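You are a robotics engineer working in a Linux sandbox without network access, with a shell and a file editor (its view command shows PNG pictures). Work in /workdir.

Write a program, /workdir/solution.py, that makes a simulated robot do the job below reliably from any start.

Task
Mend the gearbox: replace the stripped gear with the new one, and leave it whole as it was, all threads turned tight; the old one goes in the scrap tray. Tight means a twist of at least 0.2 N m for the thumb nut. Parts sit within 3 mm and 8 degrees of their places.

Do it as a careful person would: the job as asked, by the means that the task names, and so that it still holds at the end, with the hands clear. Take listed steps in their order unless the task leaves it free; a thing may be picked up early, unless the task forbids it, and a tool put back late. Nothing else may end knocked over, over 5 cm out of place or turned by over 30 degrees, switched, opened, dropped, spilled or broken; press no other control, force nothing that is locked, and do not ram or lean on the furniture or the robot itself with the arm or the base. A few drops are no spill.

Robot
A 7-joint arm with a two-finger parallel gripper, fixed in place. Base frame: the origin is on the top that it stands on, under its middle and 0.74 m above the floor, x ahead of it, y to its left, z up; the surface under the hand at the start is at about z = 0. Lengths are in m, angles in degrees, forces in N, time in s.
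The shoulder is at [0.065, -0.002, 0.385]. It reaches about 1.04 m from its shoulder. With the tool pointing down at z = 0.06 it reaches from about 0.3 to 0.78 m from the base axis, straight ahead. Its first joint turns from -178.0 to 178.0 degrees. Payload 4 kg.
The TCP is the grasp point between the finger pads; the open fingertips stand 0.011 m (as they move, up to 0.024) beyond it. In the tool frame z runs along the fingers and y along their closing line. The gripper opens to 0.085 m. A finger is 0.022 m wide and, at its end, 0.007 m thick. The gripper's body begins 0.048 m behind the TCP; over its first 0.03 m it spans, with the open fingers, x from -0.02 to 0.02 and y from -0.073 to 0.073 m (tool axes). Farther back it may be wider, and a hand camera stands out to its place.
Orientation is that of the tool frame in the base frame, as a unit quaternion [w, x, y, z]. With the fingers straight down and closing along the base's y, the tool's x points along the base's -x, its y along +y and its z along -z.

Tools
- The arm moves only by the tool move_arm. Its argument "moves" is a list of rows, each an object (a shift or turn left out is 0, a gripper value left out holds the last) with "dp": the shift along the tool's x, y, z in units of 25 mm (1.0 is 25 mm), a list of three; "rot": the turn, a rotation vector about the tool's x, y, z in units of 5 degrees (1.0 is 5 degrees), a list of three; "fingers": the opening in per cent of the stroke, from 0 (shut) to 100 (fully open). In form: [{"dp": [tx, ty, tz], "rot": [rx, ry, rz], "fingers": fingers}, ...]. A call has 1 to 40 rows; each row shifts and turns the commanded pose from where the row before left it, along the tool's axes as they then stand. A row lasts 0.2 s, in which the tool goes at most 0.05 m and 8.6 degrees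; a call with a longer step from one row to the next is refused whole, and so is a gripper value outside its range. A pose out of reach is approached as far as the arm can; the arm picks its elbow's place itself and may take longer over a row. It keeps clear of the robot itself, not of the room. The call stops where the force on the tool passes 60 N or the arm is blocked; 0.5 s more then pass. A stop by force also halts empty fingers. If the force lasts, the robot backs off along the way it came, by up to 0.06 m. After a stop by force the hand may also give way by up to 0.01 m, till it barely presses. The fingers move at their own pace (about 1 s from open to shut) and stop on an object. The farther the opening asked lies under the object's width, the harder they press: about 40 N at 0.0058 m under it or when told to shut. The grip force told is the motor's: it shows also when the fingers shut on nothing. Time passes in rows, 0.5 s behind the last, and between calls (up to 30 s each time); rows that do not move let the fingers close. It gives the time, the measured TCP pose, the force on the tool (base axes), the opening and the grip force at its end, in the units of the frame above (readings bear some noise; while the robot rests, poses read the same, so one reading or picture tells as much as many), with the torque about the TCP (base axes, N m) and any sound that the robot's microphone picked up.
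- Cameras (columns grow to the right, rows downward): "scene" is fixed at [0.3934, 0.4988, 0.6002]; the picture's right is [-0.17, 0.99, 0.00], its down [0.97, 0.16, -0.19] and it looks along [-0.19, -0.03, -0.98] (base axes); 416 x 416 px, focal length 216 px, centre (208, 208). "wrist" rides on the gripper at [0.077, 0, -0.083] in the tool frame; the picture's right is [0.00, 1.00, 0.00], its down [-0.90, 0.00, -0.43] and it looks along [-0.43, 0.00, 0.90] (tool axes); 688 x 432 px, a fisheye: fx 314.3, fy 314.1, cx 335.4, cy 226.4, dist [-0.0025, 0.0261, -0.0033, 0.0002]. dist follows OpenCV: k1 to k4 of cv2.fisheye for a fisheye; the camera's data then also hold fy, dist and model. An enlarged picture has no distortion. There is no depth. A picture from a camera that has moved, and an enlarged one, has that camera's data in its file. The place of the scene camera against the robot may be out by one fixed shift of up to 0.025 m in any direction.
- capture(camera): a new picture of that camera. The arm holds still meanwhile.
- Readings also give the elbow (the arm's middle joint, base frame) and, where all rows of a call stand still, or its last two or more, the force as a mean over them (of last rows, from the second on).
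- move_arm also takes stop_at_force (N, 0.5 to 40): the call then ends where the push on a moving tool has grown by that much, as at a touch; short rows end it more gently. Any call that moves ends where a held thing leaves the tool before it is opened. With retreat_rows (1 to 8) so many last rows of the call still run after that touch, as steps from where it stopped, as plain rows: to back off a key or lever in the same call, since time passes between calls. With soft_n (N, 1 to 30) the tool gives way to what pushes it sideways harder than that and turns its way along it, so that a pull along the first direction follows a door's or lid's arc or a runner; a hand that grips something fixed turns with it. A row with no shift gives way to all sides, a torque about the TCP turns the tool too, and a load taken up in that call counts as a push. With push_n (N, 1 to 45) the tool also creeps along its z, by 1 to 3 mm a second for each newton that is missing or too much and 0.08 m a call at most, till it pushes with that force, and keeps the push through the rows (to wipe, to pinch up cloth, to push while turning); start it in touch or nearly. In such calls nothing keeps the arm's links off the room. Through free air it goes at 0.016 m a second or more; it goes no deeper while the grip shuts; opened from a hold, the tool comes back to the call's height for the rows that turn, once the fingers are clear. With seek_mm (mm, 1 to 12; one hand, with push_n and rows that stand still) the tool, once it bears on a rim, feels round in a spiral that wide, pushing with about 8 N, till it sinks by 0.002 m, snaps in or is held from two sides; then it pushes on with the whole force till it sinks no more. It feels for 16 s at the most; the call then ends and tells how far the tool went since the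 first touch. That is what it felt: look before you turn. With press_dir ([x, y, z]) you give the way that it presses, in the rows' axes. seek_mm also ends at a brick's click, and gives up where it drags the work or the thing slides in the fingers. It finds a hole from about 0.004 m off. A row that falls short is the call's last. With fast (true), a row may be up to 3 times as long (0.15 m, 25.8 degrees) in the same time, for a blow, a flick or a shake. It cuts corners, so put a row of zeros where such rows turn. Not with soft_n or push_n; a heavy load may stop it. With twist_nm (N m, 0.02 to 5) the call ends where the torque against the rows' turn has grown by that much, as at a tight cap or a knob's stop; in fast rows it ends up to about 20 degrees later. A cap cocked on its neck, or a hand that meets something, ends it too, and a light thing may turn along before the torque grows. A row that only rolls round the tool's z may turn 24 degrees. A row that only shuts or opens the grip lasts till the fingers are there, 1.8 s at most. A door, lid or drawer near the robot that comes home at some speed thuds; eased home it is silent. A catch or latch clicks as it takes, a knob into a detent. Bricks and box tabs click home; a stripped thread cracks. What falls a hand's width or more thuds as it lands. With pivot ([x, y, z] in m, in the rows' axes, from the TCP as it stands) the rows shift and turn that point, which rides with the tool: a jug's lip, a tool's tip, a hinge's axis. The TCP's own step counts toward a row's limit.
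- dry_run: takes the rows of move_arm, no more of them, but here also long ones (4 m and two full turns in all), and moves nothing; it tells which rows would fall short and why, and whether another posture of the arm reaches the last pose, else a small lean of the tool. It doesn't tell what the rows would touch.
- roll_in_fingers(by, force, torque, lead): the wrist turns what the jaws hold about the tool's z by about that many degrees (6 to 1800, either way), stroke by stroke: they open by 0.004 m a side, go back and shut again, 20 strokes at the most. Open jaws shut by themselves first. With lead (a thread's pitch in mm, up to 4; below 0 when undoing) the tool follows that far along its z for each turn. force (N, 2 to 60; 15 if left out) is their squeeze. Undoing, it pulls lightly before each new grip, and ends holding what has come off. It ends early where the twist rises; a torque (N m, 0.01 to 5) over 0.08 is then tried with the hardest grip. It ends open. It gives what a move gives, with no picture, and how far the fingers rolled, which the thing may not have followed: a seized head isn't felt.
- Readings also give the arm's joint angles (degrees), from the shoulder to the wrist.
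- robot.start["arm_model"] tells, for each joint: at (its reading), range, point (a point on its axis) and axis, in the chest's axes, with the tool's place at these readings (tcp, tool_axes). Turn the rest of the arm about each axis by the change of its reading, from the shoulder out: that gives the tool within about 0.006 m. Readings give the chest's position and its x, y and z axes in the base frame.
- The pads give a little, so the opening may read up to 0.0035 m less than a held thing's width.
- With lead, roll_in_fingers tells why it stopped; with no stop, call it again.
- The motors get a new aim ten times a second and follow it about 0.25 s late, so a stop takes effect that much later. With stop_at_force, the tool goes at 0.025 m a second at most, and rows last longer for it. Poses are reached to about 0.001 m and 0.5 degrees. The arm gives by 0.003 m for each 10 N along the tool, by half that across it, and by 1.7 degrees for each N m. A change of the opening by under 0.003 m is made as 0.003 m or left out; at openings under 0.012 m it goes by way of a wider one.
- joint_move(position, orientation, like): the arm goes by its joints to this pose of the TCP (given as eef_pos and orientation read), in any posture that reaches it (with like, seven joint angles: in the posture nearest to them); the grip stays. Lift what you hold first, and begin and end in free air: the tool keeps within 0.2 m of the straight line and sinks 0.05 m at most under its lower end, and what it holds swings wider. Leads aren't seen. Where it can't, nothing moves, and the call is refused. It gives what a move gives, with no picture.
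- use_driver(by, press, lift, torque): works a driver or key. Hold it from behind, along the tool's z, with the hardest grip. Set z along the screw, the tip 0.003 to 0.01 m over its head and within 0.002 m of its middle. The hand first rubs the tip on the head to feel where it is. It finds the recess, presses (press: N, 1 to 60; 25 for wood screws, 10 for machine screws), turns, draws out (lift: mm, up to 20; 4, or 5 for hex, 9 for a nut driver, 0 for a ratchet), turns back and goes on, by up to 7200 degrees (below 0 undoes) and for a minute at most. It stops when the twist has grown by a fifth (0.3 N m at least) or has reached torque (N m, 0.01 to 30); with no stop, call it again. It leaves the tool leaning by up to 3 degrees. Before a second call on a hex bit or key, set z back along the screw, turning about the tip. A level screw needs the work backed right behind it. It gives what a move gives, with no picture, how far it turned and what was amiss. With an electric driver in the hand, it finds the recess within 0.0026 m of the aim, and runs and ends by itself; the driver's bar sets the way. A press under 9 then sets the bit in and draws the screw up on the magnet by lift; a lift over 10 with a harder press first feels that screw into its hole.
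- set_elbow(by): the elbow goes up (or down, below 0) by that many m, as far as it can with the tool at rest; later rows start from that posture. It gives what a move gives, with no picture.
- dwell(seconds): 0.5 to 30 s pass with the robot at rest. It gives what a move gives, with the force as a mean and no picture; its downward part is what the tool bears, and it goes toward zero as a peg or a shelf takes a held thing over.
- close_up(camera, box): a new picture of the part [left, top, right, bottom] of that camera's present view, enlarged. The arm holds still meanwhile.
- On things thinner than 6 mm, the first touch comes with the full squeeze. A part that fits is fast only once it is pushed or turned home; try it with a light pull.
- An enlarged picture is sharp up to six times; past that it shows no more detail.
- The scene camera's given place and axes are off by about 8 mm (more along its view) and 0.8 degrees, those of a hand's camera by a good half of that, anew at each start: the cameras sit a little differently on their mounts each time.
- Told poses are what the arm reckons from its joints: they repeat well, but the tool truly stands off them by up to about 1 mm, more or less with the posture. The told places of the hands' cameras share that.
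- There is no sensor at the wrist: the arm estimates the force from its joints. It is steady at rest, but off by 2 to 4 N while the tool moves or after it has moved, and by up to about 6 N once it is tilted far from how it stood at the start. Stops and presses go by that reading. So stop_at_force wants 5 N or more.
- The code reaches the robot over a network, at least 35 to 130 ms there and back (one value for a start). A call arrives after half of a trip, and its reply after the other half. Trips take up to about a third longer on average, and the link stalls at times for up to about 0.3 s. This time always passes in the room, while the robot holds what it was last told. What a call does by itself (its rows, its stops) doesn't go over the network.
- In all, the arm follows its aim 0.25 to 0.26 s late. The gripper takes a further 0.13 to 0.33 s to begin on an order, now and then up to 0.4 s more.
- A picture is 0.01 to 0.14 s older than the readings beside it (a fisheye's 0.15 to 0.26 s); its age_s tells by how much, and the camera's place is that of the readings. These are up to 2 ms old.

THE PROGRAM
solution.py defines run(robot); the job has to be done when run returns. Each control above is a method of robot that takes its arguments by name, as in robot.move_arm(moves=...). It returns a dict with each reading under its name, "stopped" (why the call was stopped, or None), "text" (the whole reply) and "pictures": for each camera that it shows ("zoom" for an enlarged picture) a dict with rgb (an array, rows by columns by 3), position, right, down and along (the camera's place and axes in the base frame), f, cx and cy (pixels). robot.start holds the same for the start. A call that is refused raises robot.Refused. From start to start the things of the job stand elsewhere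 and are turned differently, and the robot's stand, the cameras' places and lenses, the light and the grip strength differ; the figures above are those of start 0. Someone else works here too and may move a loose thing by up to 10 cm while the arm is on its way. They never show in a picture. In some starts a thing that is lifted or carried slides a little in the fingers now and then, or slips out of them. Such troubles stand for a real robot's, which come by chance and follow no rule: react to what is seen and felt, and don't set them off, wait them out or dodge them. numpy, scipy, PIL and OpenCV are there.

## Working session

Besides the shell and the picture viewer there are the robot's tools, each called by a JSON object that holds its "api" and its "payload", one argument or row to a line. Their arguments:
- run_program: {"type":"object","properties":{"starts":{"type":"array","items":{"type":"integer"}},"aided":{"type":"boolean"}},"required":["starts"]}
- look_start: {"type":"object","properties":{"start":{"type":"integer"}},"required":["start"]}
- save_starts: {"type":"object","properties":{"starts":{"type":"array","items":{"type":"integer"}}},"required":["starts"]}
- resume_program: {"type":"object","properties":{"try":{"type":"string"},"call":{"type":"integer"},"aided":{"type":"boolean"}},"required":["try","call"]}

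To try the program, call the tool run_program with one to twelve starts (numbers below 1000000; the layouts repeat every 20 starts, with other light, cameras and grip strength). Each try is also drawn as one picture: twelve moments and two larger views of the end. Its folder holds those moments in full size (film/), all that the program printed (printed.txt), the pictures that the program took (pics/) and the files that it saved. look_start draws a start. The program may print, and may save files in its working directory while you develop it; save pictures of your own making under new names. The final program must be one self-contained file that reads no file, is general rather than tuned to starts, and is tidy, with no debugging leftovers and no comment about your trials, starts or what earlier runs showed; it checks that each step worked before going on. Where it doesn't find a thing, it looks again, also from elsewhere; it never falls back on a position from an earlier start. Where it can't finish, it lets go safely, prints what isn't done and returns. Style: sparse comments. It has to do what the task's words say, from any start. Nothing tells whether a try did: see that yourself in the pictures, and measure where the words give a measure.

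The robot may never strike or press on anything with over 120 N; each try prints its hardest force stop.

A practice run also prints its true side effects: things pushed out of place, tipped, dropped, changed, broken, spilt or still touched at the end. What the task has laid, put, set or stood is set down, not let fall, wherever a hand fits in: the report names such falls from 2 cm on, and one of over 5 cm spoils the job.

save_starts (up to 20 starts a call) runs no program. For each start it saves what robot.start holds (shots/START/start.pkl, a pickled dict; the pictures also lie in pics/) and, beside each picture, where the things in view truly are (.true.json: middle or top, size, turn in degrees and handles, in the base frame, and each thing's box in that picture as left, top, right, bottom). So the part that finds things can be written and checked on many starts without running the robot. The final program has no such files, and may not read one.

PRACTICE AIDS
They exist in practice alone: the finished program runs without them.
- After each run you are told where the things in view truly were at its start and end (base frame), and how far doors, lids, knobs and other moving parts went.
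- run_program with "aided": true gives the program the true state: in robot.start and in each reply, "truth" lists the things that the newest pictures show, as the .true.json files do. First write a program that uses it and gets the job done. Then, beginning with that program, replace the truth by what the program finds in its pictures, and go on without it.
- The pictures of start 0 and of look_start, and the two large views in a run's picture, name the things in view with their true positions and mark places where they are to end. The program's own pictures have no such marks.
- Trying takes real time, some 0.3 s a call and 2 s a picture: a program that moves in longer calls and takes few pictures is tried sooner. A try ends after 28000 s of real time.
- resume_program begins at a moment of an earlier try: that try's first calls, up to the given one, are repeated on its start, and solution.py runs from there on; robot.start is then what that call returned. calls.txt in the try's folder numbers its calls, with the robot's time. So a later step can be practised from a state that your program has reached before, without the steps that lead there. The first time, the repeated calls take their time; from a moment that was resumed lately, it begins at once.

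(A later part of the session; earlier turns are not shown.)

View /workdir/v/m.png

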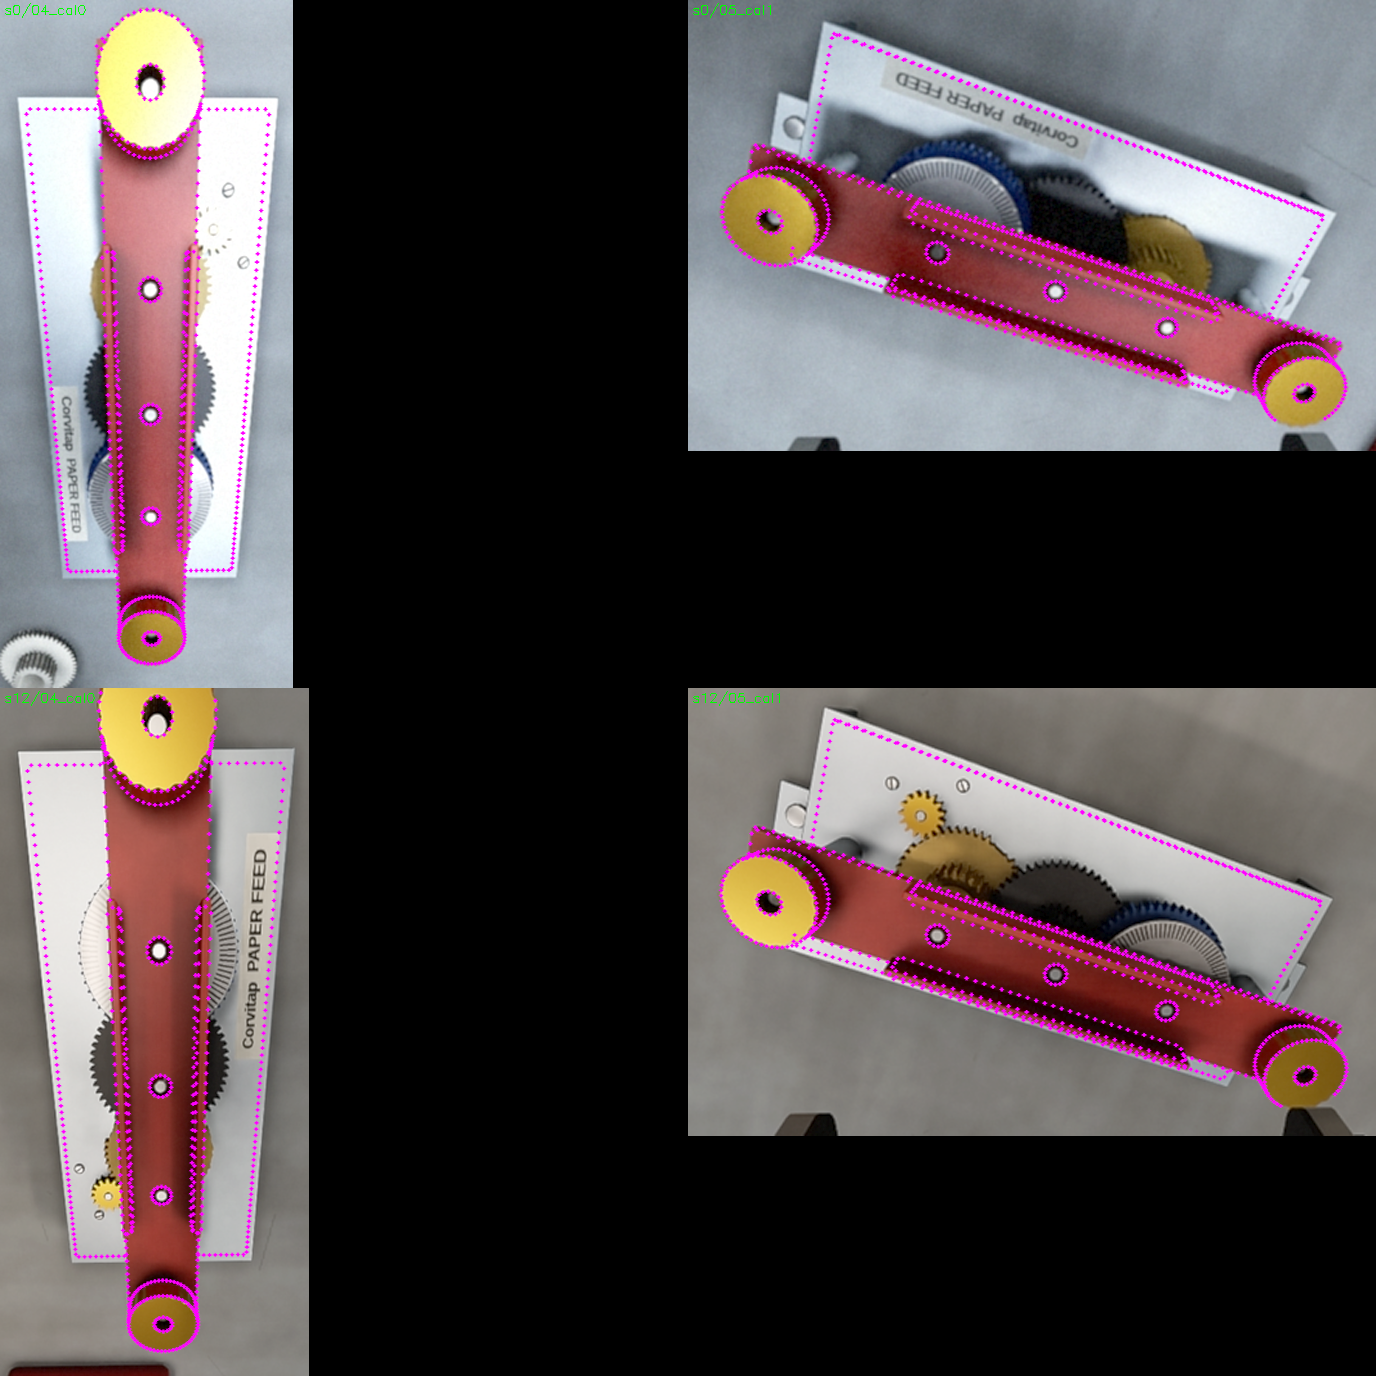

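```bash
cd /workdir; ls; ls dev; cat dev/p0_head.py dev/p1_shapes.py dev/p2_vision.py
```

```text
dev
pics
runs
shots
solution.py
start0
v
base.py
e1.py
e2.py
e3.py
e4.py
e5.py
e6.py
e7.py
e8.py
fix.pkl
l.sh
m.py
p0_head.py
p1_shapes.py
p2_vision.py
t1.py
tl.py
"""Replaces the stripped gear of the gearbox. Lengths are in mm, angles in degrees."""
from dataclasses import dataclass

import cv2
import numpy as np
from scipy import ndimage
from scipy.spatial.transform import Rotation

UP = np.array([0.0, 0.0, 1.0])
FLAT = np.array([1.0, 1.0, 0.0])
SIDE = np.array([0.0, 1.0, 0.0])
norm = np.linalg.norm


class Trouble(Exception):
    """A step did not work."""


class Dropped(Trouble):
    """The part is not in the fingers."""


def wrap(angle):
    return (angle + 180.0) % 360.0 - 180.0


def turn(axis, angle=1.0):
    return Rotation.from_rotvec(np.radians(angle) * np.asarray(axis, float)).as_matrix()


def rotvec(R):
    return np.degrees(Rotation.from_matrix(R).as_rotvec())


def heading(v):
    return np.degrees(np.arctan2(v[1], v[0]))


def toward(yaw):
    return turn(UP, yaw)[:, 0]


def tilt_of(R):
    return np.degrees(np.arccos(np.clip(R[2, 2], -1, 1)))


def hand(yaw, lean=0.0):
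    """Tool axes with the camera toward yaw and the fingers leaning that way from straight down."""
    return turn(UP, yaw) @ np.diag([1.0, -1.0, -1.0]) @ turn(SIDE, lean)


@dataclass
class Pose:
    p: np.ndarray
    R: np.ndarray

    def __call__(self, points):
        return np.asarray(points, float) @ self.R.T + self.p

    def local(self, points):
        return (np.asarray(points, float) - self.p) @ self.R

    def __matmul__(self, other):
        return Pose(self(other.p), self.R @ other.R)

    def inverse(self):
        return Pose(-self.p @ self.R, self.R.T)

    def shifted(self, by):
        return Pose(self.p + by, self.R)


def standing(p, yaw=0.0):
    return Pose(np.asarray(p, float), turn(UP, yaw))


# ---------------------------------------------------------------- shapes

@dataclass
class Round:
    r: float
    z0: float
    z1: float
    teeth: float = 0.0
    x: float = 0.0
    hollow: bool = False

    def inside(self, P, margin=0.0):
        near = (P[..., 0] - self.x) ** 2 + P[..., 1] ** 2 < (self.r - self.teeth / 2 + margin) ** 2
        return near & (P[..., 2] > self.z0 - margin) & (P[..., 2] < self.z1 + margin)

    def edges(self, eye, pitch):
        for z in (self.z0, self.z1):
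            for r in {self.r, self.r - self.teeth} if z == self.z1 else {self.r}:
                a = np.linspace(0, 2 * np.pi, max(12, int(6.3 * r / pitch)), endpoint=False)
                c, s = np.cos(a), np.sin(a)
                yield np.c_[self.x + r * c, r * s, z + 0 * a], np.c_[-s, c, 0 * a], 3.1 if self.teeth else 1.0
        d = np.hypot(eye[0] - self.x, eye[1])
        if not self.hollow and d > 1.5 * self.r:
            for side in (-1, 1):
                a = np.arctan2(eye[1], eye[0] - self.x) + side * np.arccos(self.r / d)
                foot = np.array([self.x + self.r * np.cos(a), self.r * np.sin(a), self.z0])
                yield line(foot, foot + UP * (self.z1 - self.z0), pitch)

    def skin(self):
        a = np.linspace(0, 2 * np.pi, 24, endpoint=False)
        return np.vstack([np.c_[self.x + self.r * np.cos(a), self.r * np.sin(a), z + 0 * a]
                          for z in (self.z0, self.z1)])


@dataclass
class Block:
    lo: tuple
    hi: tuple
    hollow: bool = False

    def inside(self, P, margin=0.0):
        return ((P > np.subtract(self.lo, margin)) & (P < np.add(self.hi, margin))).all(-1)

    def edges(self, eye, pitch):
        corners = self.skin()
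        for i in range(8):
            for bit in (1, 2, 4):
                if not i & bit:
                    yield line(corners[i], corners[i | bit], 2 * pitch)

    def skin(self):
        return np.array([[(self.hi if i >> k & 1 else self.lo)[k] for k in range(3)] for i in range(8)], float)


def line(a, b, pitch):
    n = int(norm(b - a) / pitch)
    s = (np.arange(n)[:, None] + 0.5) / max(n, 1)
    return a + s * (b - a), np.tile((b - a) / norm(b - a), (n, 1)), 1.0


def within(solids, P, margin=0.0):
    hit = np.zeros(P.shape[:-1], bool)
    for solid in solids:
        if not solid.hollow:
            hit |= solid.inside(P, margin)
    return hit


def hidden(solids, P, eye, steps, margin):
    ray = eye - P
    ray /= norm(ray, axis=1, keepdims=True)
    return within(solids, P[:, None] + steps[:, None] * ray[:, None], margin).any(1)


def fingertip(gap):
    """How far the fingertips stand beyond the TCP at this opening."""
    return np.sqrt(57.0 ** 2 - (gap / 2 - 6.0) ** 2) - 33.0


def finger_blocks(gap):
    h, tip = gap / 2, fingertip(gap)
    spans = [(11, h, h + 7.5, tip - 38, tip), (14, h + 6, h + 17, tip - 38, tip - 10),
             (20, h + 1, h + 26, tip - 75, tip - 32)]
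    return [Block((-x, min(s * y0, s * y1), z0), (x, max(s * y0, s * y1), z1))
            for x, y0, y1, z0, z1 in spans for s in (-1, 1)]


def bore(height, r=3.2, x=0.0, foot=0.0):
    return Round(r, foot, height, x=x, hollow=True)


GEAR = [Round(24.5, 0, 6, 2.2), Round(13.5, 6, 24, 2.2), Round(8, 24, 50), bore(50)]
BLACK = [Round(27, 0, 6, 2.2), Round(14, 6, 24, 2.2), Round(8, 24, 41), bore(41)]
BLUE = [Round(27, 0, 6, 2.2), Round(11, 6, 17), bore(18)]
DISC = [Round(26, 0, 1.5), Round(9, 1.5, 14), bore(14)]
NUT = [Round(7, 0, 7), Round(13.2, 7, 17), bore(17, 3.4)]
BRIDGE = [Block((-100, -14, 0), (100, 14, 4)), Block((-50, -14, 4), (50, -11, 15)),
          Block((-50, 11, 4), (50, 14, 15))] + [bore(4, 3.6, x) for x in (-86, -40, 0, 40, 86)]
PLATE = Block((-100, -45, 30), (100, 45, 33))


def lifted(solids, x, z):
    return [Round(s.r, s.z0 + z, s.z1 + z, s.teeth, s.x + x, s.hollow) if isinstance(s, Round)
            else Block(tuple(np.add(s.lo, (x, 0, z))), tuple(np.add(s.hi, (x, 0, z)))) for s in solids]


# ---------------------------------------------------------------- pictures

class View:
    """A picture with its camera; fix is the camera's shift and turn against its told place."""

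    def __init__(self, picture, fix, tool=None, gap=85.0):
        self.rgb = np.asarray(picture["rgb"])
        self.log = np.log(self.rgb.astype(np.float32) + 25)
        self.f = np.array([picture["f"], picture.get("fy", picture["f"])])
        self.centre = np.array([picture["cx"], picture["cy"]])
        self.dist = picture.get("dist") if picture.get("model") == "fisheye" else None
        axes = Rotation.from_matrix(np.array([picture[k] for k in ("right", "down", "along")]).T).as_matrix()
        self.told = Pose(1000 * np.asarray(picture["position"]), axes)
        self.tool, self.gap = tool, gap
        self.set_fix(fix)

    def set_fix(self, fix):
        self.camera = self.told @ Pose(np.asarray(fix[:3]), turn(fix[3:]))

    def pixel(self, P):
        c = self.camera.local(P)
        if self.dist is None:
            return c[..., :2] / np.maximum(c[..., 2:], 1.0) * self.f + self.centre - 0.5
        r = norm(c[..., :2], axis=-1, keepdims=True) + 1e-9
        t = np.arctan2(r, c[..., 2:])
        t = t * np.polyval([*self.dist[::-1], 1.0], t * t)
        return c[..., :2] / r * t * self.f + self.centre - 0.5

    def on_level(self, uv, z):
        m = (np.asarray(uv, float) + 0.5 - self.centre) / self.f
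        if self.dist is not None:
            t = r = norm(m) + 1e-9
            for _ in range(8):
                t = r / np.polyval([*self.dist[::-1], 1.0], t * t)
            m = m / r * np.tan(min(t, 1.5))
        ray = self.camera.R @ [m[0], m[1], 1.0]
        return self.camera.p + ray * (z - self.camera.p[2]) / min(ray[2], -1e-3)

    def scale(self, P):
        """Pixels per mm at the point P."""
        return norm(self.pixel(P + self.camera.R[:, 0]) - self.pixel(P))

    def shows(self, P, border=3):
        uv = self.pixel(P)
        seen = ((uv > border) & (uv < np.array(self.rgb.shape[1::-1]) - border)).all(-1)
        if self.tool is not None:
            eye, Q = self.tool.local(self.camera.p), self.tool.local(P)
            ray = (Q - eye) / norm(Q - eye, axis=-1, keepdims=True)
            far = norm(Q - eye, axis=-1)
            for block in finger_blocks(self.gap):
                with np.errstate(divide="ignore", invalid="ignore"):
                    a, b = (np.subtract(block.lo, 0.4) - eye) / ray, (np.add(block.hi, 0.4) - eye) / ray
                enter, leave = np.minimum(a, b).max(-1), np.maximum(a, b).min(-1)
                seen &= ~((enter < leave) & (enter < far) & (leave > 0))
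        return seen

    def sample(self, image, uv):
        uv = uv.astype(np.float32)
        return cv2.remap(image, uv[..., 0], uv[..., 1], cv2.INTER_LINEAR, borderMode=cv2.BORDER_REPLICATE)


def outline(view, solids, pose, pitch):
    """The edge points of the solids that this view shows: points, tangents and lengths to average over."""
    eye = pose.local(view.camera.p)
    pieces = [piece for solid in solids for piece in solid.edges(eye, pitch)]
    P, T = np.vstack([p for p, _, _ in pieces]), np.vstack([t for _, t, _ in pieces])
    span = np.concatenate([np.full(len(p), s) for p, _, s in pieces])
    keep = view.shows(pose(P))
    P, T, span = P[keep], T[keep], span[keep]
    keep = ~hidden(solids, P, eye, np.r_[0.4:6:0.5, 6:70:1.2], -0.05)
    return P[keep], T[keep], span[keep]


def in_picture(view, pose, P, T):
    uv = view.pixel(pose(P))
    along = (view.pixel(pose(P + 0.1 * T)) - uv) * 10
    across = along[:, ::-1] * [-1, 1] / (norm(along, axis=1, keepdims=True) + 1e-9)
    return uv, along, across


def saturate(contrast):
    return contrast ** 2 / (contrast ** 2 + 0.12 ** 2)


def sweep(view, solids, pose, reach, grain):
    """Edge evidence for every shift of the outline within reach; returns it with the shifts in pixels."""
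    P, T, span = outline(view, solids, pose, 2.5 * grain)
    if len(P) < 10:
        return np.zeros((1, 1)), np.zeros((1, 1, 2))
    uv, _, across = in_picture(view, pose, P, T)
    scale = view.scale(pose.p)
    k = min(1.0, 1 / (0.7 * grain * scale))
    n = int(reach * scale * k) + 1
    small = cv2.resize(view.log, None, fx=k, fy=k, interpolation=cv2.INTER_AREA)
    small = cv2.GaussianBlur(small, (0, 0), 1.2)
    gx, gy = (cv2.Sobel(small, cv2.CV_32F, *d) * 0.45 for d in ((1, 0), (0, 1)))
    slopes = [norm(gx * np.cos(a) + gy * np.sin(a), axis=2) for a in np.arange(12) * np.pi / 12]
    maps = [np.pad(saturate(s) * s ** 2 / (s ** 2 + slopes[i - 6] ** 2 + 1e-6), n + 1) for i, s in enumerate(slopes)]
    bins = np.round(np.arctan2(across[:, 1], across[:, 0]) * 12 / np.pi).astype(int) % 12
    total = np.zeros((2 * n + 1, 2 * n + 1), np.float32)
    for (u, v), b in zip(np.round((uv + 0.5) * k + 0.5).astype(int), bins):
        total += maps[b][v:v + 2 * n + 1, u:u + 2 * n + 1]
    shifts = np.stack(np.meshgrid(*2 * [np.arange(-n, n + 1) / k]), -1)
    return (total - 0.25 * len(P)) * 2.5 * grain, shifts


def slide(view, solids, pose, reach, grain):
    """The level shift of the pose that brings the outline best onto the picture's edges."""
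    total, shifts = sweep(view, solids, pose, reach, grain)
    best = np.unravel_index(total.argmax(), total.shape)
    middle = pose(np.mean([s.skin().mean(0) for s in solids], 0))
    return total[best], pose.shifted(view.on_level(view.pixel(middle) + shifts[best], middle[2]) - middle)


def nearest_edges(view, solids, pose, reach):
    P, T, span = outline(view, solids, pose, 1.2)
    if len(P) < 10:
        return P, np.zeros((len(P), 2)), np.zeros((len(P), 2)), np.zeros(len(P))
    uv, along, across = in_picture(view, pose, P, T)
    scale = view.scale(pose.p)
    step = max(0.6, reach * scale / 6)
    offsets = np.arange(-8, 9) * step
    grid = (uv[:, None, None] + offsets[:, None, None] * across[:, None, None]
            + (np.linspace(-0.42, 0.42, 6) * span[:, None])[:, None, :, None] * along[:, None, None])
    blurred = cv2.GaussianBlur(view.log, (0, 0), max(0.8, step))
    profile = view.sample(blurred, grid.reshape(len(P), -1, 2)).reshape(len(P), 17, 6, 3).mean(2)
    slope = norm(profile[:, 2:] - profile[:, :-2], axis=2) * 1.5
    peak = (slope[:, 1:-1] >= slope[:, :-2]) & (slope[:, 1:-1] >= slope[:, 2:])
    strength = peak * saturate(slope[:, 1:-1]) * np.exp(-(offsets[2:-2] / (reach * scale + 0.5)) ** 2)
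    rows, best = np.arange(len(P)), (strength * slope[:, 1:-1] ** 0.3).argmax(1)
    a, b, c = (slope[rows, best + i] for i in range(3))
    found = offsets[best + 2] + step * np.clip(0.5 * (a - c) / np.minimum(a - 2 * b + c, -1e-6), -0.5, 0.5)
    return P, uv + found[:, None] * across, across / scale, strength[rows, best]


def refine(views, solids, place, sigma, reaches=(1.5, 1.0, 0.7, 0.5, 0.35, 0.35)):
    """Fits the parameters of place(x) to the edges. Returns x, the matched share and the matched length."""
    sigma = np.asarray(sigma, float)
    x = np.zeros(len(sigma))
    for reach in reaches:
        pose = place(x)
        matches = [nearest_edges(view, solids, pose, reach) for view in views]
        strength = np.concatenate([m[3] for m in matches])

        def misses(y):
            at = place(y)
            return np.concatenate([((view.pixel(at(P)) - uv) * across).sum(1)
                                   for view, (P, uv, across, _) in zip(views, matches)])

        for _ in range(3):
            miss = misses(x)
            J = np.stack([(misses(x + 0.01 * e) - miss) / 0.01 for e in np.eye(len(x))], 1)
            w = strength / (1 + (miss / (0.4 * reach)) ** 2) / 0.4 ** 2
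            x = x - np.linalg.solve(J.T * w @ J + np.diag(sigma ** -2), J.T @ (w * miss) + x / sigma ** 2)
    agree = strength * np.exp(-(misses(x) / 0.3) ** 2)
    return x, agree.sum() / max(len(agree), 10), 1.2 * (agree - 0.25).sum()
```

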